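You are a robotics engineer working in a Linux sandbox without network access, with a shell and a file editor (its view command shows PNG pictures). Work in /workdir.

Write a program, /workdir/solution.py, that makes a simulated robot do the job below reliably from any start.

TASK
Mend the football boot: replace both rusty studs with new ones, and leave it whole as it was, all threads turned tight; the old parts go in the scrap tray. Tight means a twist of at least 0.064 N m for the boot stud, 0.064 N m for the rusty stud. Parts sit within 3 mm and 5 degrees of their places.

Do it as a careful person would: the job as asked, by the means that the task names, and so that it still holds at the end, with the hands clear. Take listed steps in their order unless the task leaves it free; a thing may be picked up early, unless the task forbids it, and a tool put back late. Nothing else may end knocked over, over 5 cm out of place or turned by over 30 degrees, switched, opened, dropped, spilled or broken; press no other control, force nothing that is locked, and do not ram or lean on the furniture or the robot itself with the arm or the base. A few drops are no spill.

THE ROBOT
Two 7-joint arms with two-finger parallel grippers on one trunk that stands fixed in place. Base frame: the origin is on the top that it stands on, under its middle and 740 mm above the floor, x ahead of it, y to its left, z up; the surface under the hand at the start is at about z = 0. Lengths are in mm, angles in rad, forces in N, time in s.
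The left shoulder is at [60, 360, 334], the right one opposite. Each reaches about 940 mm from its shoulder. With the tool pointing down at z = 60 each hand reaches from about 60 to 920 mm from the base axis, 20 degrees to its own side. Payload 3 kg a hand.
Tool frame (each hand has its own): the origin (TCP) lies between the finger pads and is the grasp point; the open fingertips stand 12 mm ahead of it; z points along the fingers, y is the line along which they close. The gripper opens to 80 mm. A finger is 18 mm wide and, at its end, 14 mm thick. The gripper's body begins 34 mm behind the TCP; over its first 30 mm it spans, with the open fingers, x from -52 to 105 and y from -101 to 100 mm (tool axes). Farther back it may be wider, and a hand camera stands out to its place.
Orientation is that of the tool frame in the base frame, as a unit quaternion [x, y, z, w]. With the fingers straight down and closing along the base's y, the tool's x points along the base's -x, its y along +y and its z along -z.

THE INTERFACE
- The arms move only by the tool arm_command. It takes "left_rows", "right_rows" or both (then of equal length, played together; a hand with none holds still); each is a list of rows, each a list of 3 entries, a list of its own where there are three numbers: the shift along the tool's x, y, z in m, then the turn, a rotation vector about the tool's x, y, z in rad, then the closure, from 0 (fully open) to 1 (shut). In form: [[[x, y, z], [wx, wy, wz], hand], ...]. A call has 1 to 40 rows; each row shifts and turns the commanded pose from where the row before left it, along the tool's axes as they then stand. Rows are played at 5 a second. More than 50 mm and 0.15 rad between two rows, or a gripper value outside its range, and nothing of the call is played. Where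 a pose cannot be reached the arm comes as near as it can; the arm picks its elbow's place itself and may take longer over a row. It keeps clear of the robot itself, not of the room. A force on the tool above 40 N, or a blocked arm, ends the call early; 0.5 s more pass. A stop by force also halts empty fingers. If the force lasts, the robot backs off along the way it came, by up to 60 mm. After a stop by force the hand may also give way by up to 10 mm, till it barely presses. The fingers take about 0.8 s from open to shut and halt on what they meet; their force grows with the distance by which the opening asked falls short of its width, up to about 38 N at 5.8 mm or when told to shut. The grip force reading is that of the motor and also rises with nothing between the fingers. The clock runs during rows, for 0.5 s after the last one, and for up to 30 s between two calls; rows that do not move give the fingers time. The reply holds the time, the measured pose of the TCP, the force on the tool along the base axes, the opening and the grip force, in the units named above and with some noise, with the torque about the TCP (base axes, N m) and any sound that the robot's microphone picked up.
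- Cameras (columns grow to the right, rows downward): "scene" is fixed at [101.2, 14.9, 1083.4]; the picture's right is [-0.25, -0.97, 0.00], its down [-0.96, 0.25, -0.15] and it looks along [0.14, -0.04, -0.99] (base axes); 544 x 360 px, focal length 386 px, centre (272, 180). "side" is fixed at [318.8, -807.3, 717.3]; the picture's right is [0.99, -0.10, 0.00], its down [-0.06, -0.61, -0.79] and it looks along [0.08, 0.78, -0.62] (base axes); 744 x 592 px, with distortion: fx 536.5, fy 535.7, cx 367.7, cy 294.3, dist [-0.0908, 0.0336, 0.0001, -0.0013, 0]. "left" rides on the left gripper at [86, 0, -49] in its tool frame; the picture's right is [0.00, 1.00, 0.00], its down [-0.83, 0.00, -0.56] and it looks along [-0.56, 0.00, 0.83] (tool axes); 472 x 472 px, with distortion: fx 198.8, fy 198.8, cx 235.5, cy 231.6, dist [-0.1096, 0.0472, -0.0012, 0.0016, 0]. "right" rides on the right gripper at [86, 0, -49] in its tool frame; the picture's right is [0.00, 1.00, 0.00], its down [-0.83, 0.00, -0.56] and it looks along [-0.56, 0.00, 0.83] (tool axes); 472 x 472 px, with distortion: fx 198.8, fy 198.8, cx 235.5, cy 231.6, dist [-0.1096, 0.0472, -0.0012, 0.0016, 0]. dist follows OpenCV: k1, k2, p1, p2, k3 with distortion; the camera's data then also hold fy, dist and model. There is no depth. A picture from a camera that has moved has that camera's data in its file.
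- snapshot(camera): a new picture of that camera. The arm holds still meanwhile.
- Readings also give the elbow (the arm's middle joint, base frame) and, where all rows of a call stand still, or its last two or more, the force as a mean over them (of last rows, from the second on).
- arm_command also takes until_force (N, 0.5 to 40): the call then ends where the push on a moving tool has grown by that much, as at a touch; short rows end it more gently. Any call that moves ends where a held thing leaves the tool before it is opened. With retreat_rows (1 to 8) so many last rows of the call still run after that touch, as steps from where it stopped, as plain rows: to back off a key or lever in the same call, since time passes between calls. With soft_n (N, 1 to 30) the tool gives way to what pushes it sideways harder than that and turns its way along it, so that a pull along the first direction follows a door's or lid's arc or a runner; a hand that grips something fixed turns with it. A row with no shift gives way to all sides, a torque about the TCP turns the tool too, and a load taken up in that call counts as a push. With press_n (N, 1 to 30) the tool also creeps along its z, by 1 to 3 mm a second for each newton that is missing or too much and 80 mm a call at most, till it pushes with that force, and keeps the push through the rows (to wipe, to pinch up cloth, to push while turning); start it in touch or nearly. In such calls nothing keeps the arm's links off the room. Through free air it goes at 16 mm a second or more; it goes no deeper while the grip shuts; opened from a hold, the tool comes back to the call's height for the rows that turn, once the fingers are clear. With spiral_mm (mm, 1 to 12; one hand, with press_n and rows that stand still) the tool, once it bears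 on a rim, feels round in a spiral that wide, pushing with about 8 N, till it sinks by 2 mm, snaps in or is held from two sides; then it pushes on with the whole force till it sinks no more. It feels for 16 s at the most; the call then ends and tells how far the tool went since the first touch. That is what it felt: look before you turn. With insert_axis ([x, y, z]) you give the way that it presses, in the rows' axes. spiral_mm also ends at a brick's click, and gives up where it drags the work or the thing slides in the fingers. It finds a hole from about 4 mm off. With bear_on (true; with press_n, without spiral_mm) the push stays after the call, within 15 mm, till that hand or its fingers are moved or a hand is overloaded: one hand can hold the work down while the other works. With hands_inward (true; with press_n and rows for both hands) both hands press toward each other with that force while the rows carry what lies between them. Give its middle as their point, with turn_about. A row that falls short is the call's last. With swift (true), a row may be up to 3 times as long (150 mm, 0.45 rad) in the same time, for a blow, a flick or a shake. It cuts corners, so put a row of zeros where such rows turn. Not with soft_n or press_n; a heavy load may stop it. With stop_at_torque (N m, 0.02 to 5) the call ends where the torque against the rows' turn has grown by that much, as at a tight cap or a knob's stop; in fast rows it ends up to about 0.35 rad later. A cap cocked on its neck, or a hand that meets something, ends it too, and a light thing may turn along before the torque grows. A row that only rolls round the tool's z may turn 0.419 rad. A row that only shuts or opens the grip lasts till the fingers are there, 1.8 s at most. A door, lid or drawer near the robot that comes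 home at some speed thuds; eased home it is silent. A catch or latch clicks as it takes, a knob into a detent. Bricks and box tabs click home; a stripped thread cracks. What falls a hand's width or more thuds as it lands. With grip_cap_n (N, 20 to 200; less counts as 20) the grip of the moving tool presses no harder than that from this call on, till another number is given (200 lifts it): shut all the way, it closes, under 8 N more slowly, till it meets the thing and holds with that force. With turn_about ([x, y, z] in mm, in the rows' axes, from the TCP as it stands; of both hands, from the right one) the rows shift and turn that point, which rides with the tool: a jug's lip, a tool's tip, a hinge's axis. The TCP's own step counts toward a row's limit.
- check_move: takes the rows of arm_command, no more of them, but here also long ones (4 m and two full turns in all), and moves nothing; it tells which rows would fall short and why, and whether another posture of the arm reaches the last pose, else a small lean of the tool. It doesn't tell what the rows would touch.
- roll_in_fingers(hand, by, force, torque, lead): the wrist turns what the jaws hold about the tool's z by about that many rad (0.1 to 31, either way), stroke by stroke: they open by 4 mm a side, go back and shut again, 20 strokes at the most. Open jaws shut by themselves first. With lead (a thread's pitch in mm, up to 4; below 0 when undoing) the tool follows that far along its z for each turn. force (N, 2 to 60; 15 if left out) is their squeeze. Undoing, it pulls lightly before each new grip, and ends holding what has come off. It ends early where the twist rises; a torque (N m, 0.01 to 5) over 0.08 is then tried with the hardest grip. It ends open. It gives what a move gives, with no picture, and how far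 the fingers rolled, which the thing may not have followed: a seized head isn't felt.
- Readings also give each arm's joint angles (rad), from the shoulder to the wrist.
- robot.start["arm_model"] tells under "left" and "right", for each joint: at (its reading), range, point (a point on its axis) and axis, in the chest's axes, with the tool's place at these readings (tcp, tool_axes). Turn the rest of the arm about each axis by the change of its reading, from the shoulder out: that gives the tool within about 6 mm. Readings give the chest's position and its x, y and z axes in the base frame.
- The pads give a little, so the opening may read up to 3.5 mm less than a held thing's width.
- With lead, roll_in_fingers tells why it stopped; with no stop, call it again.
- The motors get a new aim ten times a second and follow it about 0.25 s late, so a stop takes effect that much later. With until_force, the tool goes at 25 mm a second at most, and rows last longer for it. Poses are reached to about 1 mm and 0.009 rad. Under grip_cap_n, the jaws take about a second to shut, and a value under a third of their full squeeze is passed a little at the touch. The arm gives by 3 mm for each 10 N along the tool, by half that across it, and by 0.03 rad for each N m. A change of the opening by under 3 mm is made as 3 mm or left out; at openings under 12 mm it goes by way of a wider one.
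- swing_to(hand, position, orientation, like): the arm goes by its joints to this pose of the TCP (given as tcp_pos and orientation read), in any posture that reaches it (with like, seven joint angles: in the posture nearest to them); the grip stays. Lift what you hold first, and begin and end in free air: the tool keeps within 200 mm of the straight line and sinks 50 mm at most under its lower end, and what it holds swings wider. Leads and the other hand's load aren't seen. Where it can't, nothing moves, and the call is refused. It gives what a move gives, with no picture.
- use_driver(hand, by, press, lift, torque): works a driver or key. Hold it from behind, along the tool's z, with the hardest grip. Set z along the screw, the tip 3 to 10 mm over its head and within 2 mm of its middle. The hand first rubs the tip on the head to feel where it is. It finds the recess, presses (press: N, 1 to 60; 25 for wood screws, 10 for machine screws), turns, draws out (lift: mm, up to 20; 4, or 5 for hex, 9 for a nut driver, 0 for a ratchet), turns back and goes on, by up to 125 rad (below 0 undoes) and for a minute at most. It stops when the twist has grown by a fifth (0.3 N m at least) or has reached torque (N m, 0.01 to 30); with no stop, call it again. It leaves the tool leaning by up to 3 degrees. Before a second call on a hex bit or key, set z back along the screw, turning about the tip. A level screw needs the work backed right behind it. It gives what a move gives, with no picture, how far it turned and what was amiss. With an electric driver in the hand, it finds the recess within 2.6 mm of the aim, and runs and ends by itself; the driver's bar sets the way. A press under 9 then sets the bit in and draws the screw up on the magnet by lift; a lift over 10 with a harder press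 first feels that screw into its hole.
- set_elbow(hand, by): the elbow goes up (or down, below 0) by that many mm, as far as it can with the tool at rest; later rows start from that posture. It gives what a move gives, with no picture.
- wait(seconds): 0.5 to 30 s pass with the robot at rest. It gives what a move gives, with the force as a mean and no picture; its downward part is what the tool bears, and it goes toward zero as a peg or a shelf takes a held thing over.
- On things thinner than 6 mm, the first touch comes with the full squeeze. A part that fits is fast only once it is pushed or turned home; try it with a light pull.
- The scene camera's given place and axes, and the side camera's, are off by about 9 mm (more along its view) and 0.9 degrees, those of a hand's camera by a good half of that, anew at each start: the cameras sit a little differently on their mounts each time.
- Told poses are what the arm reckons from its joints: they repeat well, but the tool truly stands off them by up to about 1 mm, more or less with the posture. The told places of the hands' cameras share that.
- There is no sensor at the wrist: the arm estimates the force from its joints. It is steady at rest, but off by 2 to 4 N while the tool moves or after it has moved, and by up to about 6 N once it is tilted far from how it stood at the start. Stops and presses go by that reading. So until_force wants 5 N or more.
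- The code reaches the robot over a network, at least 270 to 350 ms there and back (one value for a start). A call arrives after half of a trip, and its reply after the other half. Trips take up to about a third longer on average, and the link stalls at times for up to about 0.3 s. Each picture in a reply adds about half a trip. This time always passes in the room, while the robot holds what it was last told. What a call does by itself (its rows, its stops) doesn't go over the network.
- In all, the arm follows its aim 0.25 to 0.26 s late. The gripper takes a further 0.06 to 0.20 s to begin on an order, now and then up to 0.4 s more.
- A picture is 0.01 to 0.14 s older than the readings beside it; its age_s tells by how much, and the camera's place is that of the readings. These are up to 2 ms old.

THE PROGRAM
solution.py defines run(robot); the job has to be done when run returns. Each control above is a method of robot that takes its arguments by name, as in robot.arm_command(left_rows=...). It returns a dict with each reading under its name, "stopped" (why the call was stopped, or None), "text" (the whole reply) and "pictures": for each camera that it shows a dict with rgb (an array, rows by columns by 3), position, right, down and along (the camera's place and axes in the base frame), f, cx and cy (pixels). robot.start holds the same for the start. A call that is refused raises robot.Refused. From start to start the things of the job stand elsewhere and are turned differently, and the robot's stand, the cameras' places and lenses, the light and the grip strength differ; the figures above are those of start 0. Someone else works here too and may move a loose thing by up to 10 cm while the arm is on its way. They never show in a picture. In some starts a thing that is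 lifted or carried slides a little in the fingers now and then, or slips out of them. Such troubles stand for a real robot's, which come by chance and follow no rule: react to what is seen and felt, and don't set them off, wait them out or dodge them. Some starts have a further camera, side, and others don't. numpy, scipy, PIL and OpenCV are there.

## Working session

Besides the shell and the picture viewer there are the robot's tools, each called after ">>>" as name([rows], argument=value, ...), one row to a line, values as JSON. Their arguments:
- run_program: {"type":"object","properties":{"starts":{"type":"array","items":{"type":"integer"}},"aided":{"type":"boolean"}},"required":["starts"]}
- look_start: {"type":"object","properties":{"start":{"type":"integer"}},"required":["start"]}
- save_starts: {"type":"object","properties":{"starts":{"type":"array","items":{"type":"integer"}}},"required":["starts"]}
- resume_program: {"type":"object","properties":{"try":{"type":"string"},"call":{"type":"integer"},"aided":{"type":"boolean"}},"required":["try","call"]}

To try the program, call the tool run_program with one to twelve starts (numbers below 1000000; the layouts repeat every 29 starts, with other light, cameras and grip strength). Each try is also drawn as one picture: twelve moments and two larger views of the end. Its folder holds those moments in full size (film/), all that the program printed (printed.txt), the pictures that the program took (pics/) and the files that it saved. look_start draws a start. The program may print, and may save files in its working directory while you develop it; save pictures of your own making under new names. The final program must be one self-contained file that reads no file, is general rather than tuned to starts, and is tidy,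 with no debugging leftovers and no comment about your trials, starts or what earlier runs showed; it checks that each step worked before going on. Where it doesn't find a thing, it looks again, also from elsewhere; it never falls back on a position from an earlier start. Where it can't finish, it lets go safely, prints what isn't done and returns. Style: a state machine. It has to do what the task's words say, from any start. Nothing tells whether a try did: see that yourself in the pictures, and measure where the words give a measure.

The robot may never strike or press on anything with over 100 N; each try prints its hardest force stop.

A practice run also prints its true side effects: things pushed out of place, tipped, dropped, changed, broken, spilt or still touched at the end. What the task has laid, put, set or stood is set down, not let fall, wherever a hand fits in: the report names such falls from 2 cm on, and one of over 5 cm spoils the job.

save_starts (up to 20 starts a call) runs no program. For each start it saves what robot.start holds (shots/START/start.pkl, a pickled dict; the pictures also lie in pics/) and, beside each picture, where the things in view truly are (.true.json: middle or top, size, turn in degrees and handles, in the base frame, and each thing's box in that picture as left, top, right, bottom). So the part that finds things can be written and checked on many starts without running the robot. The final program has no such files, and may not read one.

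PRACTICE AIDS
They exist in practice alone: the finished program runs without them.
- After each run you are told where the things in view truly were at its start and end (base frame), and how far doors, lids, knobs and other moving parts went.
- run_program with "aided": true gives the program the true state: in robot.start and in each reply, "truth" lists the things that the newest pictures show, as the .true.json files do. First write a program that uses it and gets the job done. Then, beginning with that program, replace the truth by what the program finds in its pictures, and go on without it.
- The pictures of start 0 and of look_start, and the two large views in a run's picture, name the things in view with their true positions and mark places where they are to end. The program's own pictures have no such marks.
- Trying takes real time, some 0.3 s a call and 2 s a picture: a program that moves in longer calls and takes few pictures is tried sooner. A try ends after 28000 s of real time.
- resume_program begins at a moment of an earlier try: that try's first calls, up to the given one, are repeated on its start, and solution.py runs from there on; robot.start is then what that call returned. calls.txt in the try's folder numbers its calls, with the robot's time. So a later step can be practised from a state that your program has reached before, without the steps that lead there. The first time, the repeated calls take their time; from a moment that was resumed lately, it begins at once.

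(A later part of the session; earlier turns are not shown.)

```bash
cd /workdir && ls && wc -l src/*.py dev/* && cat src/a_head.py src/b_arm.py
```

```text
dev
pics
runs
shots
solution.py
src
src_bak1
start0
tmp
    66 src/a_head.py
   228 src/b_arm.py
   162 src/c_plan.py
   207 src/d_things.py
   159 src/e_body.py
   121 src/f_view.py
    97 src/g_find.py
   138 src/h_studs.py
   429 src/i_job.py
    19 src/z_run.py
     3 dev/L.sh
     3 dev/b.sh
    51 dev/base.py
    48 dev/drun.py
    19 dev/e1.py
    18 dev/e10.py
     8 dev/e11.py
    10 dev/e12.py
     6 dev/e13.py
    32 dev/e14.py
    22 dev/e15.py
    30 dev/e2.py
    37 dev/e3.py
    19 dev/e4.py
    37 dev/e5.py
    19 dev/e6.py
    29 dev/e7.py
    13 dev/e8.py
    15 dev/e9.py
    28 dev/env.py
    55 dev/kin.py
     6 dev/l0.py
    12 dev/layouts.py
    44 dev/log.py
    14 dev/mont.py
    34 dev/p1.py
    17 dev/p2.py
    15 dev/p3.py
    19 dev/rect.py
    19 dev/truth.py
     5 dev/util.py
  2313 total
"""Mend a football boot: the rusty studs go into the scrap tray, new ones are screwed in.

Lengths are in mm, angles in rad unless a name says degrees, all in the base frame.
A pose is a pair (position, 3 x 3 matrix whose columns are the axes).
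"""
from dataclasses import dataclass, field
from itertools import product

import cv2
import numpy as np
from scipy import ndimage, optimize
from scipy.sparse import csgraph
from scipy.spatial.transform import Rotation

HANDS = ("right", "left")
UP = np.array([0.0, 0.0, 1.0])
STILL = ((0, 0, 0), (0, 0, 0))


class Trouble(Exception):
    """A step did not work out."""


class NoWay(Trouble):
    """No hand can get to a place."""


# ---------------------------------------------------------------- geometry

def norm(v):
    return np.linalg.norm(v, axis=-1)


def unit(v):
    v = np.asarray(v, float)
    return v / norm(v)[..., None]


def heading(angle):
    return np.array([np.cos(angle), np.sin(angle), 0.0])


def bearing(v):
    return np.arctan2(v[1], v[0])


def turn(axis, angle):
    """Rotation matrices about the x (0), y (1) or z (2) axis."""
    i, j = (axis + 1) % 3, (axis + 2) % 3
    m = np.zeros(np.shape(angle) + (3, 3))
    m[..., axis, axis] = 1
    m[..., i, i] = m[..., j, j] = np.cos(angle)
    m[..., j, i] = np.sin(angle)
    m[..., i, j] = -np.sin(angle)
    return m


def tool_axes(yaw, tilt_deg=0.0, lean_deg=0.0):
    """Fingers down with the camera toward yaw; a tilt lifts the camera, a lean lifts a finger."""
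    return turn(2, yaw) @ turn(0, np.radians(lean_deg)) @ turn(1, -np.radians(tilt_deg)) @ np.diag([1.0, -1.0, -1.0])


def grid(*ranges):
    return np.array(list(product(*ranges)), float)


# ---------------------------------------------------------------- the arms
# The left arm is the mirror image of the right one, with the same joint readings.

MIRROR = {"right": np.array([1.0, 1.0, 1.0]), "left": np.array([1.0, -1.0, 1.0])}
SHOULDER = np.array([60.0, -360.0, 334.0])
TO_ELBOW, TO_WRIST, TO_TCP = np.array([[82.5, 0, 316], [-82.5, 0, 384], [-88, 0, 207]])
JOINT_LOW = np.array([-2.862, -1.727, -2.862, 0.105, -2.862, -0.575, -3.647])
JOINT_HIGH = np.array([2.862, 1.727, 2.862, 3.036, 2.862, 3.124, 2.076])
# Resting postures, high over the bench; they differ in where the bulges of the shoulder point.
PARKED = np.array([(a, -0.3, -a, 1.65, 0.0, 1.6, -0.78) for a in (0.0, 0.75, 1.5, -0.75)])

# Balls that cover the links: link, centre in the link's frame, radius.
LINK_BALLS = np.array([
    (0, 0, -80, 0, 58), (0, 0, -30, 0, 60), (0, 0, -10, -60, 60), (0, 0, 0, -110, 60), (0, 0, 0, -170, 58),
    (1, 0, 30, 0, 60), (1, 0, 80, 0, 58), (1, 0, 20, 60, 62), (1, 0, 0, 115, 62), (1, 0, 0, 170, 60),
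    (2, 0, 0, 216, 60), (2, 25, 15, 265, 58), (2, 80, 65, 316, 56), (2, 80, 20, 316, 56),
    (3, 0, -20, 0, 56), (3, 0, -65, 0, 56), (3, -55, -15, 50, 58), (3, -80, 0, 100, 60),
    (4, 0, 0, -225, 60), (4, 0, 45, -180, 52), (4, 0, 75, -140, 38), (4, 0, 85, -100, 38),
    (4, 0, 90, -55, 42), (4, 0, 80, 0, 52), (4, 0, 50, 0, 55),
    (5, 0, 0, 0, 56), (5, -45, 0, -5, 55), (5, -88, 0, -35, 50), (5, -88, 0, 12, 48)], float)
COLUMN, FOREARM, MOVING = slice(0, 10), slice(16, 22), slice(7, None)


def other_hand(hand):
    return HANDS[1 - HANDS.index(hand)]


def link_frames(q):
    """Origins and axes of the right arm's seven links; the last one is the tool."""
    q = np.asarray(q, float)
    pos, rot = np.broadcast_to(SHOULDER, q.shape[:-1] + (3,)), np.eye(3)
    origins, axes = [], []
    for j, step in enumerate((None, None, None, TO_ELBOW, TO_WRIST, None, TO_TCP)):
        if step is not None:
            pos = pos + rot @ step
        rot = rot @ turn(1 if j % 2 else 2, q[..., j])
        origins.append(pos)
        axes.append(rot)
    return np.stack(origins, -2), np.stack(axes, -3)


def mirrored(hand, pos, rot):
    m = MIRROR[hand]
    return pos * m, rot * m[:, None] * m


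def tool_pose(hand, q):
    origins, axes = link_frames(q)
    return mirrored(hand, origins[..., 6, :], axes[..., 6, :, :])


def link_balls(hand, q):
    origins, axes = link_frames(q)
    link = LINK_BALLS[:, 0].astype(int)
    centres = origins[..., link, :] + np.einsum("...nij,nj->...ni", axes[..., link, :, :], LINK_BALLS[:, 1:4])
    return centres * MIRROR[hand]


def postures(hand, pos, rot, count=48):
    """All joint angles that give this tool pose, for a range of angles of the last joint."""
    pos, rot = mirrored(hand, pos, rot)
    q7 = np.linspace(JOINT_LOW[6], JOINT_HIGH[6], count)
    rot6 = rot @ turn(2, -q7)
    span = pos - rot6 @ TO_TCP - SHOULDER
    a, b = norm(TO_ELBOW), norm(TO_WRIST)
    found = []
    with np.errstate(invalid="ignore"):
        q4 = np.arccos((norm(span) ** 2 - a * a - b * b) / (2 * a * b)) + np.arccos(TO_ELBOW @ TO_WRIST / (a * b))
        span4 = turn(1, -q4) @ TO_ELBOW + TO_WRIST
        span6 = np.einsum("nji,nj->ni", rot6, span)
        for wrist, shoulder in product((1, -1), repeat=2):
            q6 = np.arctan2(-span6[:, 0], span6[:, 2]) + wrist * np.arccos(span4[:, 2] / norm(span6[:, ::2]))
            span5 = np.einsum("nij,nj->ni", turn(1, q6), span6) * np.sign(span4[:, :1])
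            q5 = np.arctan2(-span5[:, 1], span5[:, 0])
            rot3 = rot6 @ turn(1, -q6) @ turn(2, -q5) @ turn(1, -q4)
            q1 = np.arctan2(shoulder * rot3[:, 1, 2], shoulder * rot3[:, 0, 2])
            q2 = shoulder * np.arccos(np.clip(rot3[:, 2, 2], -1, 1))
            q3 = np.arctan2(shoulder * rot3[:, 2, 1], -shoulder * rot3[:, 2, 0])
            found.append(np.stack([q1, q2, q3, q4, q5, (q6 + 1.5) % (2 * np.pi) - 1.5, q7], -1))
    q = np.concatenate(found)
    return q[joint_room(q) > 0]


def joint_room(q):
    return np.minimum(q - JOINT_LOW, JOINT_HIGH - q).min(-1)


def follow(hand, q, pos, rot):
    """The postures that the postures q pass into when the tool moves to a pose near by, and the miss."""
    pos, rot = mirrored(hand, pos, rot)
    for _ in range(4):
        origins, axes = link_frames(q)
        hinge = np.stack([axes[:, j, :, 1 if j % 2 else 2] for j in range(7)], 1)
        jacobian = np.concatenate([np.cross(hinge, origins[:, 6:] - origins), 300 * hinge], 2)
        twist = Rotation.from_matrix(rot @ axes[:, 6].transpose(0, 2, 1)).as_rotvec()
        miss = np.concatenate([pos - origins[:, 6], 300 * twist], 1)
        normal = jacobian.transpose(0, 2, 1) @ jacobian + 25 * np.eye(6)
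        q = q + (jacobian @ np.linalg.solve(normal, miss[..., None]))[..., 0]
    return q, norm(miss)


def balls(points, radius):
    return np.column_stack([points, np.full(len(points), float(radius))])


# Balls (x, y, z, radius) that cover the shut fingers and the rest of the hand, in the tool frame.
FINGER_BALLS = np.vstack([
    balls(grid((-8, 0, 8), (-13, -7, -1, 1, 7, 13), (11, 2, -6)), 1),
    *[balls(grid((-4, 4), (-y, y), (z,)), 7) for y, z in ((11, -12), (16, -21), (20, -30))]])
HAND_BALLS = np.vstack([
    balls(grid((-10, 10), np.linspace(-90, 90, 11), (-46,)), 12),
    balls(grid((-13, 13), np.linspace(-88, 88, 9), (-68, -97)), 16),
    balls(grid((-46,), (-13, 0, 13), (-52, -65, -78)), 6.5),
    balls(np.array([(x, y, z) for y in (-9, 9) for x, z in ((82, -65), (94, -55), (106, -69), (93, -79))]), 5),
    [(93, 0, -67, 14), (65, 0, -80, 8), (45, 0, -88, 8), (0, 0, -130, 46), (0, 0, -165, 46),
     (0, -62, -138, 32), (0, 70, -118, 12), (0, 96, -112, 14)]])


# ---------------------------------------------------------------- obstacles

@dataclass
class Prism:
    """A box whose edges along its own z axis are rounded."""
    centre: np.ndarray
    half: tuple
    radius: float = 0.0
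    axes: np.ndarray = field(default_factory=lambda: np.eye(3))

    def distance(self, points):
        d = np.abs((points - self.centre) @ self.axes) - self.half
        x, y, z = d[..., 0] + self.radius, d[..., 1] + self.radius, d[..., 2]
        side = np.hypot(np.maximum(x, 0), np.maximum(y, 0)) + np.minimum(np.maximum(x, y), 0) - self.radius
        return np.hypot(np.maximum(side, 0), np.maximum(z, 0)) + np.minimum(np.maximum(side, z), 0)


def prism(xs, ys, zs, radius=0.0, at=(0, 0, 0), axes=np.eye(3)):
    """The prism between these limits, in a frame with origin at and these axes."""
    limits = np.array([xs, ys, zs], float)
    return Prism(at + axes @ limits.mean(1), tuple(np.diff(limits)[:, 0] / 2), radius, axes)


def post(at, radius, top):
    return prism((-radius, radius), (-radius, radius), (0, top), radius, at=np.array([at[0], at[1], 0]))


ROBOT_FIXED = [
    post((0, 0), 50, 48), post((0, 0), 38, 95), prism((-100, 64), (-21, 21), (95, 101), 4),
    prism((-21, 21), (-20, 20), (0, 1000), 15, at=np.array([-10, 0, 104]), axes=turn(1, -0.18)),
    *[part for y in (-360, 360) for part in (
        prism((-75, 128), (y - 68, y + 68), (0, 70), 60), prism((-75, 120), (y - 60, y + 60), (0, 145), 58),
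        prism((-95, 135), (y - 97, y + 97), (0, 22), 45))]]
# The robot by itself keeps well away from the feet of its arms.
KEPT_CLEAR = ROBOT_FIXED + [post(SHOULDER * MIRROR[hand], *size) for hand in HANDS for size in ((97, 135), (84, 165))]


class Room:
    """What one arm has to keep clear of: the bench, prisms, the other arm and itself."""
    NEEDED = {"fingers": 1.0, "hand": 3.0, "arm": 14.0, "robot": 11.0}

    def __init__(self, hand, prisms, other_q):
        self.hand, self.prisms, self.other_q = hand, prisms, other_q
        other = other_hand(hand)
        pos, rot = tool_pose(other, other_q)
        tool = np.array([(0, y, -60, 55) for y in (-60, 0, 60)] + [(0, y, 0, 35) for y in (-35, 35)]
                        + [(85, 0, -67, 30), (0, 0, -140, 70)], float)
        self.other = np.vstack([np.column_stack([link_balls(other, other_q), LINK_BALLS[:, 4]]),
                                np.column_stack([pos + tool[:, :3] @ rot.T, tool[:, 3]])])

    @staticmethod
    def _gap(prisms, centres, radii, far=60.0):
        middle = centres.mean(-2)
        extent = (norm(centres - middle[:, None]) + radii).max(-1)
        gap = np.full(len(centres), far)
        for p in prisms:
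            near = p.distance(middle) - extent < far
            if near.any():
                gap[near] = np.minimum(gap[near], (p.distance(centres[near]) - radii).min(-1))
        return gap

    @staticmethod
    def _ball_gap(centres, radii, others, other_radii):
        square = ((centres ** 2).sum(-1)[..., None] + (others ** 2).sum(-1)[..., None, :]
                  - 2 * centres @ others.swapaxes(-1, -2))
        return (np.sqrt(np.maximum(square, 0)) - radii[:, None] - other_radii).min((-1, -2))

    def _placed(self, shape, pos, rot, opening=0.0):
        spread = np.reshape(opening, (-1, 1, 1)) / 2 * np.sign(shape[:, :3]) * [0, 1, 0]
        return pos[:, None] + ((shape[:, :3] + spread) * MIRROR[self.hand]) @ rot.swapaxes(-1, -2), shape[:, 3]

    def _part_room(self, part, centres, radii):
        robot = np.minimum(self._gap(KEPT_CLEAR, centres, radii),
                           self._ball_gap(centres, radii, self.other[:, :3], self.other[:, 3]))
        return np.minimum(self._gap(self.prisms, centres, radii) - self.NEEDED[part], robot - self.NEEDED["robot"])

    def tool_room(self, pos, rot, opening):
        """Clearance beyond what is needed, for many tool poses. The bench top counts only where it is too near."""
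        room = np.full(len(pos), np.inf)
        for part, shape, spread in (("fingers", FINGER_BALLS, opening), ("hand", HAND_BALLS, 0.0)):
            centres, radii = self._placed(shape, pos, rot, spread)
            above = (centres[..., 2] - radii).min(-1) - self.NEEDED[part]
            room = np.minimum.reduce([room, np.where(above < 0, above, np.inf), self._part_room(part, centres, radii)])
        return room

    def goal_room(self, goals, roll=0.0):
        pos, rot, opening = (np.array([getattr(goal, name) for goal in goals]) for name in ("pos", "rot", "opening"))
        return np.concatenate([self.tool_room(pos[some], rot[some] @ turn(2, roll), opening[some])
                               for some in np.array_split(np.arange(len(goals)), len(goals) // 200 + 1)])

    def arm_room(self, q):
        """Clearance of the links beyond what is needed, for many postures."""
        links, radii = link_balls(self.hand, q), LINK_BALLS[:, 4]
        hand, hand_radii = self._placed(HAND_BALLS, *tool_pose(self.hand, q))
        own = np.minimum.reduce([
            self._ball_gap(hand, hand_radii, links[:, COLUMN], radii[COLUMN]),
            self._ball_gap(links[:, -8:], radii[-8:], links[:, COLUMN], radii[COLUMN]),
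            self._ball_gap(hand[:, :-5], hand_radii[:-5], links[:, FOREARM], radii[FOREARM])])
        above = (links[:, MOVING, 2] - radii[MOVING]).min(-1) - self.NEEDED["arm"]
        return np.minimum.reduce([own - self.NEEDED["robot"], above,
                                  self._part_room("arm", links[:, MOVING], radii[MOVING])])

    def air(self, q, opening):
        """How freely these postures may be passed through at speed."""
        pos, rot = tool_pose(self.hand, q)
        hand, radii = self._placed(np.vstack([FINGER_BALLS, HAND_BALLS]), pos, rot)
        above = (hand[..., 2] - radii).min(-1) - 15
        return np.minimum.reduce([self.tool_room(pos, rot, opening), above, self.arm_room(q) + 12])
```

```bash
cd /workdir && cat src/c_plan.py src/d_things.py
```

```text
# ---------------------------------------------------------------- planning

FREE_AIR = 20.0
STEP = 12.0
STEPS = STEP * unit([d for d in grid((-1, 0, 1), (-1, 0, 1), (0, 1, 2)) if d.any() and tuple(d) != (0, 0, 2)])


@dataclass
class Goal:
    """A tool pose to work at. The tool leaves it straight along one of the ways out, and goes on slowly
    for the standoff at least. Sweep is how far the work there rolls the hand."""
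    pos: np.ndarray
    rot: np.ndarray
    cost: float = 0.0
    opening: float = 30.0
    ways_out: tuple = (UP,)
    standoff: float = 48.0
    sweep: float = 0.0
    note: object = None


@dataclass
class Approach:
    """A path of tool poses from free air to a goal, and the posture in which to begin it."""
    room: Room
    goal: Goal
    path: list
    q: np.ndarray
    cost: float


def shortage(room, wanted):
    """A cost that grows as the room shrinks, and is infinite where there is none."""
    return np.where(room < 0, np.inf, 3 * np.clip(1 - room / wanted, 0, None) ** 2)


def strain(room, q):
    return shortage(room.arm_room(q), 35) + 1.3 * shortage(joint_room(q) - 0.05, 0.3)


def escape(room, goal, q, breadth=6):
    """Steps from the goal into free air by the roomiest way; None if there is none."""
    ways = [(0.0, 0.0, [(goal.pos, goal.rot)], q, way_out) for way_out in goal.ways_out]
    for count in range(28):
        options = []
        for spent, worst, path, q, last in ways:
            pos, rot = path[-1]
            gone = norm(pos - goal.pos)
            if gone > goal.standoff - 1 and room.air(q[None], goal.opening)[0] > FREE_AIR + max(22 - count, 3):
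                return Approach(room, goal, path[::-1], q, worst + 0.02 * count)
            moves = [(STEP * last, rot, 0.0)]
            if count > 1:
                moves += [(STEP * last, turn(axis, angle) @ rot, 0.12) for axis in range(3) for angle in (-0.07, 0.07)]
                moves += [(step, rot, 0.2 * (1 - step @ last / STEP)) for step in STEPS]
            options += [(spent + effort + 0.5 * (1 - step[2] / STEP), worst, path, q, step, pos + step, turned)
                        for step, turned, effort in moves if norm(pos + step - goal.pos) > gone + 3]
        if not options:
            break
        spent, worst, paths, qs, steps, places, rots = zip(*options)
        qs, miss = follow(room.hand, np.array(qs), np.array(places), np.array(rots))
        cost = shortage(room.tool_room(np.array(places), np.array(rots), goal.opening), 20) + strain(room, qs)
        cost[miss > 1] = np.inf
        ways = []
        for i in np.argsort(cost + spent):
            if np.isfinite(cost[i]) and len(ways) < breadth and all(np.abs(qs[i] - way[3]).max() > 0.02 for way in ways):
                ways.append((spent[i] + cost[i], max(worst[i], cost[i]), paths[i] + [(places[i], rots[i])], qs[i],
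                             unit(steps[i])))
    return None


def footholds(room, goals, q_now, count):
    """The most promising goals that this arm can stand at, as (least cost, own cost, goal, posture)."""
    rolls = goals[0].sweep * np.linspace(-1, 1, 7 if goals[0].sweep else 1)
    tight = shortage(np.min([room.goal_room(goals, roll) for roll in rolls], 0), 20)
    found = []
    for i in np.argsort(tight + [goal.cost for goal in goals])[:600]:
        if len(found) >= count or not np.isfinite(tight[i]):
            break
        q = postures(room.hand, goals[i].pos, goals[i].rot)
        q = q[joint_room(q) > 0.06]
        if len(q):
            own = goals[i].cost + 0.25 * np.abs(q[:, 2]) + 0.4 * q[:, 4] ** 2 + 0.1 * np.abs(q - q_now).max(-1)
            least = own + tight[i] + np.max([strain(room, q + roll * np.eye(7)[6]) for roll in rolls[::3]], 0)
            best = least.argmin()
            if np.isfinite(least[best]):
                found.append((least[best], own[best], goals[i], q[best]))
    return found


def approaches(rooms, goals, q_now, count=3):
    """The best few ways to any of the goals; rooms holds (room, extra cost), q_now each hand's posture."""
    holds = [(least + extra, own + extra, room, goal, q) for room, extra in rooms
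             for least, own, goal, q in footholds(room, goals, q_now[room.hand], 40)]
    found = []
    for tried, (least, own, room, goal, q) in enumerate(sorted(holds, key=lambda hold: hold[0])):
        if tried > 40 or len(found) >= count and (least > found[0].cost - 0.3 or tried > 12):
            break
        approach = escape(room, goal, q)
        if approach:
            approach.cost = max(least, approach.cost + own)
            found = sorted(found + [approach], key=lambda a: a.cost)
    return found


def ways_to(goals, prisms, hands, q_now):
    """Approaches in the order in which to try them; hands tells what using each hand costs extra.
    The idle arm rests in whichever posture leaves most room."""
    if not goals:
        return []
    found = approaches([(Room(hand, prisms, PARKED[0]), hands[hand]) for hand in hands], goals, q_now)
    if not found or found[0].cost > 4:
        found += approaches([(Room(hand, prisms, q), hands[hand] + 0.3) for hand in hands for q in PARKED[1:]],
                            goals, q_now)
    return sorted(found, key=lambda approach: approach.cost)


def route(room, q_from, q_to, opening):
    """Postures to pass through, joined by straight lines of the joints in free air; None if there are none."""
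    def line(a, b):
        return np.linspace(a, b, int(np.abs(b - a).max() / 0.06) + 3)

    def free(a, b):
        q = line(a, b)
        needed = np.minimum(FREE_AIR, leeway + 30 * np.abs(q - q_from).max(-1))
        return all((room.air(q[part], opening) >= needed[part]).all() for part in (slice(2, None, 5), slice(None)))

    def detour():
        """The shortest way over random postures; a link is tested only once a way would use it."""
        random = np.random.default_rng(0)
        centres = np.array([q_from, q_to, PARKED[0]])
        shares = random.dirichlet((0.5, 0.5, 0.4), (900, 2)).repeat((4, 3), 1)     # for the arm, and for the wrist
        vias = (shares * centres.T).sum(-1) + random.normal(0, random.uniform(0.05, 0.3, (900, 1)), (900, 7))
        vias = vias[joint_room(vias) > 0.12]
        nodes = np.vstack([centres, vias[room.air(vias, opening) > FREE_AIR + 5][:250]])
        lengths, tested = norm(nodes[:, None] - nodes) ** 1.3 + 0.6, set()
        for _ in range(150):
            _, before = csgraph.dijkstra(lengths, indices=1, return_predecessors=True)
            way = [0]
            while way[-1] > 1 or len(way) == 1:
                way.append(before[way[-1]])
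            if way[-1] < 0:
                break
            for link in zip(way, way[1:]):
                if link not in tested and not free(*nodes[list(link)]):
                    lengths[link] = lengths[link[::-1]] = np.inf
                    break
                tested.add(link)
            else:
                return list(nodes[way[1:]])
        return None

    def split(a, b):
        """Pieces so short that the tool stays near the straight line in each."""
        pos = tool_pose(room.hand, line(a, b))[0]
        bulge = norm(pos - np.linspace(pos[0], pos[-1], len(pos))).max()
        if bulge < 90 and pos[:, 2].min() > min(pos[0, 2], pos[-1, 2]) - 25:
            return [b]
        return split(a, (a + b) / 2) + split((a + b) / 2, b)

    leeway = room.air(q_from[None], opening)[0] - 3
    path = [q_to] if free(q_from, q_to) else detour()
    return path and [q for a, b in zip([q_from] + path, path) for q in split(a, b)]
# ---------------------------------------------------------------- the things of the job

# A stud's frame: the origin is in the middle of the face that bears on the boot, z points to its tip,
# and x to a corner of its hexagon.
THREAD, HEX, HEAD = 6.0, 8.0, 19.0
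MIDDLE = (HEAD - THREAD) / 2
FLATS, CORNERS, THREAD_RADIUS, CONE_RADII = 16.0, 18.5, 2.5, (7.6, 4.0)

# The boot's frame: the origin is on the bench under its middle, x points to the heel.
SOLE_Z, SEAT_Z, PLATE_Z = 136.0, 143.2, 12.0
SEATS = np.array([(-74, -30), (-74, 30), (-18, -30), (-18, 31), (108, -20), (108, 20)], float)
BLOCK_SIZE, BLOCK_Z = 95.0, 16.0
TRAY_SIZE, TRAY_FLOOR_Z, TRAY_RIM_Z = (124.0, 94.0), 4.0, 28.0
LEAFLET_WIDTH, LEAFLET_DEPTH, LEAFLET_Z = 420.0, 193.0, 265.0


@dataclass
class Place:
    """Where a thing stands on the bench, and how it is turned."""
    pos: np.ndarray
    yaw: float

    @property
    def axes(self):
        return turn(2, self.yaw)

    def point(self, x, y, z=0.0):
        return self.pos + self.axes @ np.array([x, y, z], float)

    def prism(self, xs, ys, zs, radius=0.0):
        return prism(xs, ys, zs, radius, self.pos, self.axes)


@dataclass(eq=False)
class Stud:
    pos: np.ndarray
    rot: np.ndarray
    rusty: bool = False

    @property
    def axis(self):
        return self.rot[:, 2]

    @property
    def middle(self):
        return self.pos + self.axis * MIDDLE

    def points(self):
        return self.pos + np.vstack(STUD_PARTS) @ self.rot.T

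    def seen_from(self, pos, rot):
        return Stud((self.pos - pos) @ rot, rot.T @ self.rot, self.rusty)

    def prism(self):
        return prism((-9.3, 9.3), (-9.3, 9.3), (-THREAD, HEAD), 9.3, self.pos, self.rot)


@dataclass(eq=False)
class Seat:
    """A threaded hole of the sole. Its stud is "good", "rusty", "standing" loose in it, or "missing"."""
    pos: np.ndarray
    stud: str
    turned: float = 0.0

    def prism(self):
        return post(self.pos, 10, SEAT_Z + {"missing": 0, "standing": THREAD + HEAD}.get(self.stud, HEAD + 1))


def boot_prisms(boot):
    """Sole, toe cap, instep, heel, strap, and the stand's post and plate."""
    return [boot.prism((-138, 25), (-42, 42), (104, SOLE_Z + 1), 42),
            boot.prism((-120, 35), (-50, 50), (104, SOLE_Z + 1), 50),
            boot.prism((-125, 25), (-45, 45), (86, 105), 45),
            boot.prism((-80, 25), (-40, 40), (70, 87), 38),
            boot.prism((-30, 139), (-40, 40), (42, SOLE_Z + 1), 39),
            boot.prism((26, 54), (-48, 48), (0, SOLE_Z + 3)),
            boot.prism((50, 115), (-25, 25), (0, 60), 20),
            boot.prism((-56, 136), (-57, 57), (0, PLATE_Z))]


def block_prisms(block):
    half = BLOCK_SIZE / 2
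    return [block.prism((-half, half), (-half, half), (0, BLOCK_Z))]


def tray_floor(tray):
    a, b = np.array(TRAY_SIZE) / 2
    return tray.prism((-a, a), (-b, b), (-TRAY_FLOOR_Z, TRAY_FLOOR_Z))


def tray_prisms(tray):
    a, b = np.array(TRAY_SIZE) / 2 + 4
    return [tray.prism(xs, ys, (0, TRAY_RIM_Z)) for s in (-1, 1) for xs, ys in (
        (sorted((s * a, s * (a - 9))), (-b, b)), ((-a, a), sorted((s * b, s * (b - 9)))))]


def leaflet_prisms(leaflet):
    """The leaflet's place is the middle of its lower edge; it leans back along x."""
    half = LEAFLET_WIDTH / 2 + 15
    slope = leaflet.axes @ turn(1, -np.arctan2(LEAFLET_Z, LEAFLET_DEPTH))
    return [prism((-5, np.hypot(LEAFLET_Z, LEAFLET_DEPTH) + 5), (-half, half), (-200, 12), 0, leaflet.pos, slope)]


def wall_prisms(back, front, right, left):
    """The arms stay over the bench, since a wall may stand at any of its edges but the one behind the robot."""
    wide, high = (-2000, 2000), (0, 2000)
    return [prism((front, 2000), wide, high), prism((-2000, min(back, -330)), wide, high),
            prism(wide, (left, 2000), high), prism(wide, (-2000, right), high)]


# ---------------------------------------------------------------- grasps and views

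CAMERA_AT = np.array([86.0, 0.0, -49.0])
TIP_AHEAD, FINGER_HALF, FLOOR_GAP = 12.0, 9.0, 1.3
FULL_OPENING, FITTING_TILT = 80.0, 12.0
YAWS = np.radians(np.arange(0, 360, 15))


def ways_out(rot):
    """Upward directions in which a thing slides out from between the fingers."""
    level = unit(np.cross(rot[:, 1], UP))
    return tuple(np.cos(a) * UP + np.sin(a) * level for a in np.radians((0, 30, -30, 60, -60)))


def low_grasp(point, rot, along):
    """The TCP's place at which the pads take a point at their given x, the fingers reaching just under it."""
    height = TIP_AHEAD * -rot[2, 2] + FINGER_HALF * abs(rot[2, 0]) - (FLATS / 2 - FLOOR_GAP)
    return point - along * rot[:, 0] + (height + along * rot[2, 0]) / rot[2, 2] * rot[:, 2]


def fitting_grasps(stud):
    """The grasp of a lying stud by its hexagon that leaves the thread free and has the camera over its tip."""
    rot = tool_axes(bearing(stud.axis), -FITTING_TILT)
    return [Goal(low_grasp(stud.pos, rot, 0.8 - FINGER_HALF), rot, ways_out=ways_out(rot))]


def fetching_grasps(stud, room):
    """Any grasps by which a loose stud can be taken elsewhere. Across its hexagon is best; where room is
    short the hand stands off to a side, and a finger sweeps the stud to the middle."""
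    def grasp(yaw, tilt, aside, along):
        rot = tool_axes(yaw, tilt)
        endwise = abs(rot[:, 1] @ stud.axis)
        pos = low_grasp(stud.pos + 5.5 * stud.axis, rot, along - np.clip(FINGER_HALF * rot[2, 0], -4.2, 4.2))
        cost = (1.5 * endwise + 3 * endwise * np.sqrt(max(1 - endwise ** 2, 0))
                + abs(tilt) / 40 + abs(aside) / 12 + abs(along) / 4)
        return Goal(pos + aside * rot[:, 1], rot, cost, 28 + 8 * endwise + 1.7 * abs(aside), ways_out(rot))

    random = np.random.default_rng(0)
    low, high = (-np.pi, -48, -25, -2), (np.pi, 60, 25, 2)
    samples, found = random.uniform(low, high, (1200, 4)), []
    samples[::2, 2] = 0
    for _ in range(4):
        goals = [grasp(*sample) for sample in samples]
        gaps = room.goal_room(goals)
        found += [goal for goal, gap in zip(goals, gaps) if gap > 0]
        if len(found) > 250:
            break
        best = samples[np.argsort(-gaps)[:150]]
        samples = (best.repeat(6, 0) + random.normal(0, (0.1, 4, 4, 0.7), (900, 4))).clip(low, high)
    return found


def top_grasps(seat, height):
    """Grasps of the stud in a seat from above, with room to turn it."""
    return [Goal(seat + height * UP, tool_axes(yaw), opening=26.0, sweep=1.1) for yaw in YAWS]


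def standing_poses(held, seat):
    """Poses that stand a stud, given in the tool frame, on its thread over a seat."""
    goals = []
    for yaw in YAWS:
        rot = Rotation.align_vectors([UP], [held.axis])[0].as_matrix()
        rot = turn(2, yaw) @ rot
        goals.append(Goal(seat + THREAD * UP - rot @ held.pos, rot, opening=27.0, standoff=36.0))
    return goals


def tray_poses(held, tray, taken):
    """Poses that set a stud, held from above, down in the tray, away from those that lie there."""
    goals = []
    for x, y, yaw, tilt in product((-28, 0, 28), (-12, 0, 12), YAWS[::2], (0, 20, -20)):
        rot, spot = tool_axes(yaw, tilt), tray.point(x, y, TRAY_FLOOR_Z)
        lowest = max(-(held.points() @ rot[2]).min(), TIP_AHEAD + 3)
        crowded = sum(np.clip(50 - norm(spot - other), 0, None) / 8 for other in taken) + (x == 0)
        goals.append(Goal(spot + lowest * UP, rot, abs(tilt) / 20 + abs(y) / 30 + crowded, 26.0))
    return goals


def overlooks(x, y, z):
    """Poses with the hand camera at this place, looking straight down."""
    rots = [(tool_axes(yaw, 34), abs(yaw - np.pi) / 2) for yaw in YAWS[6:19:2]]
    return [Goal(np.array([x, y, z]) - rot @ CAMERA_AT, rot, cost, FULL_OPENING, standoff=0) for rot, cost in rots]


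def looks_at(target, prisms, distances):
    """Poses from which the hand camera has a clear view of the target, a little beyond the fingers."""
    goals = []
    for (rank, distance), yaw, slant, tilt in product(enumerate(distances), YAWS[::2], (0, 15, 30, -15), (30, 10, -5)):
        sight = turn(2, yaw) @ turn(1, np.radians(slant)) @ UP
        ray = target + np.arange(25, distance, 12)[:, None] * sight
        if all(p.distance(ray).min() > 8 for p in prisms):
            rot = tool_axes(yaw, tilt - slant)
            cost = 0.7 * rank + abs(slant) / 25 + (30 - tilt) / 50
            goals.append(Goal(target + distance * sight - rot @ CAMERA_AT, rot, cost, standoff=0))
    return goals
```

```bash
cd /workdir && cat src/e_body.py
```

```text
# ---------------------------------------------------------------- moving

BRISK, CAREFUL, GENTLE, TOUCHING = 12.0, 5.0, 2.0, 1.0     # mm in a row
EMPTY = 9.0                                                # fingers that shut farther hold no stud


class Body:
    """The two arms: their latest readings, and the ways to move them."""

    def __init__(self, robot):
        self.robot, self.readings = robot, robot.start
        self.opening = {hand: self.width(hand) for hand in HANDS}
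        self.way_back = {hand: [] for hand in HANDS}

    def order(self, control, **arguments):
        self.readings = getattr(self.robot, control)(**arguments)
        for hand in HANDS:
            if self.opening[hand] == 0 and self.width(hand) < EMPTY:
                self.opening[hand] = 20.0
                raise Trouble(f"the {hand} hand has lost its stud")
        return self.readings["stopped"]

    def pose(self, hand):
        return (np.array(self.readings[hand + "_tcp_pos"], float),
                Rotation.from_quat(self.readings[hand + "_orientation"]).as_matrix())

    def q(self, hand):
        return np.array(self.readings[hand + "_joint angles"], float)

    def width(self, hand):
        return self.readings[hand + "_width"]

    def rows(self, hand, steps):
        closure = float(np.clip(1 - self.opening[hand] / FULL_OPENING, 0, 1))
        return [[(np.array(shift) / 1000).tolist(), np.array(twist, float).tolist(), closure] for shift, twist in steps]

    def play(self, hand, steps, **options):
        """Plays (shift, turn) steps with the present opening; tells why they were stopped, if they were."""
        for first in range(0, len(steps), 40):
            stopped = self.order("arm_command", **{hand + "_rows": self.rows(hand, steps[first:first + 40])}, **options)
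            if stopped:
                return stopped
        return None

    def grip(self, hand, opening, **options):
        self.opening[hand] = opening
        self.play(hand, [STILL], **options)
        return self.width(hand)

    def roll(self, hand, **options):
        """Turns the stud between the fingers; tells why that stopped, if it did."""
        stopped = self.order("roll_in_fingers", hand=hand, force=15, **options)
        self.opening[hand] = max(self.width(hand), 1.0)
        self.way_back[hand] = [(pos, self.pose(hand)[1]) for pos, _ in self.way_back[hand]]
        return stopped

    def steps(self, hand, poses, pace):
        """Steps through the poses on straight lines."""
        pos, rot = self.pose(hand)
        steps = []
        for to_pos, to_rot in poses:
            twist = Rotation.from_matrix(rot.T @ to_rot).as_rotvec()
            count = int(max(norm(to_pos - pos), 120 * norm(twist)) / pace) + 1
            for i in range(count):
                axes = rot @ Rotation.from_rotvec(twist * i / count).as_matrix()
                steps.append(((to_pos - pos) @ axes / count, twist / count))
            pos, rot = to_pos, to_rot
        return steps

    def glide(self, hand, poses, pace, **options):
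        return self.play(hand, self.steps(hand, poses, pace), **options)

    def reaches(self, hand, poses):
        rows = self.rows(hand, self.steps(hand, poses, 40))
        return "fall short" not in self.robot.check_move(**{hand + "_rows": rows})["text"]

    def feel_along(self, hand, poses, pace=CAREFUL, force=10):
        """Goes through the poses unless something is in the way; tells whether it got to the end.
        A stop counts as a touch once it comes again at the same place."""
        poses, last_stop = list(poses), None
        for _ in range(8):
            stopped = self.glide(hand, poses, pace, until_force=force)
            here = self.pose(hand)[0]
            if norm(here - poses[-1][0]) < (0.8 if stopped else 1.6) or last_stop is not None and norm(here - last_stop) < 2:
                break
            last_stop = here
            while len(poses) > 1 and norm(poses[1][0] - here) < norm(poses[1][0] - poses[0][0]) + 2:
                poses.pop(0)
        return norm(self.pose(hand)[0] - poses[-1][0]) < 2.5

    def swing(self, room, q, opening):
        """Takes the arm to a posture through free air; tells whether it got there. A refused swing is halved."""
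        hand = room.hand
        if np.abs(q - self.q(hand)).max() < 0.02:
            return True
        vias = route(room, self.q(hand), q, opening)
        while vias:
            pos, rot = tool_pose(hand, vias[0])
            try:
                stopped = self.order("swing_to", hand=hand, position=pos.tolist(), like=vias[0].tolist(),
                                     orientation=Rotation.from_matrix(rot).as_quat().tolist())
            except self.robot.Refused:
                if np.abs(vias[0] - self.q(hand)).max() < 0.3 or len(vias) > 12:
                    return False
                vias.insert(0, (vias[0] + self.q(hand)) / 2)
                continue
            if stopped or np.abs(vias.pop(0) - self.q(hand)).max() > 0.6:
                return False
        return vias is not None

    def back_out(self, hand):
        """Leaves the way it came, or a little beside that way where the arm is stuck on it."""
        path = self.way_back[hand]
        asides = [0 * UP] + [size * heading(angle) for size in (3, 6) for angle in YAWS[::4]]
        while path and norm(self.pose(hand)[0] - path[-1][0]) > STEP - 3:
            if not asides:
                raise Trouble(f"the {hand} hand is caught on something")
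            aside, (here, axes) = asides.pop(0), self.pose(hand)
            nearest = int(np.argmin([norm(pos - here) for pos, _ in path[:-1] or path]))
            rest = [(here + aside, axes)] + [(pos + aside, rot) for pos, rot in path[nearest + 1:]]
            if not aside.any() or self.reaches(hand, rest):
                self.feel_along(hand, rest, force=15)
        self.way_back[hand] = []

    def amend(self, hand, shift, spin=np.eye(3)):
        """Moves the end of the present approach, and the steps next to it; gives the steps that are left to go."""
        end = self.way_back[hand][0][0]
        for i, (pos, rot) in enumerate(self.way_back[hand][:3]):
            self.way_back[hand][i] = (end + shift + spin @ (pos - end), spin @ rot)
        return self.way_back[hand][2::-1]

    def plan(self, goals, prisms, hands=HANDS):
        hands = hands if isinstance(hands, dict) else dict.fromkeys(hands, 0.0)
        return ways_to(goals, prisms, hands, {hand: self.q(hand) for hand in HANDS})

    def withdraw(self):
        for hand in HANDS:
            self.back_out(hand)

    def go_near(self, approaches, short=0):
        """Follows the first of the approaches that works, but for its last few steps."""
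        self.withdraw()
        for approach in approaches:
            room, opening = approach.room, approach.goal.opening
            hand, other = room.hand, other_hand(room.hand)
            if not self.swing(Room(other, room.prisms, self.q(hand)), room.other_q, self.width(other)):
                continue
            if self.opening[hand] > 0 and abs(self.opening[hand] - opening) > 1:
                self.grip(hand, opening)
            if not self.swing(room, approach.q, opening):
                continue
            if len(approach.path) > 1 and not self.reaches(hand, approach.path[1:]):
                continue
            path = approach.path[:max(len(approach.path) - short, 1)]
            self.way_back[hand] = approach.path[::-1]
            if len(path) == 1 or self.feel_along(hand, path[1:]):
                return hand, approach.goal
            self.back_out(hand)
        raise NoWay("there is no way to get there")
```

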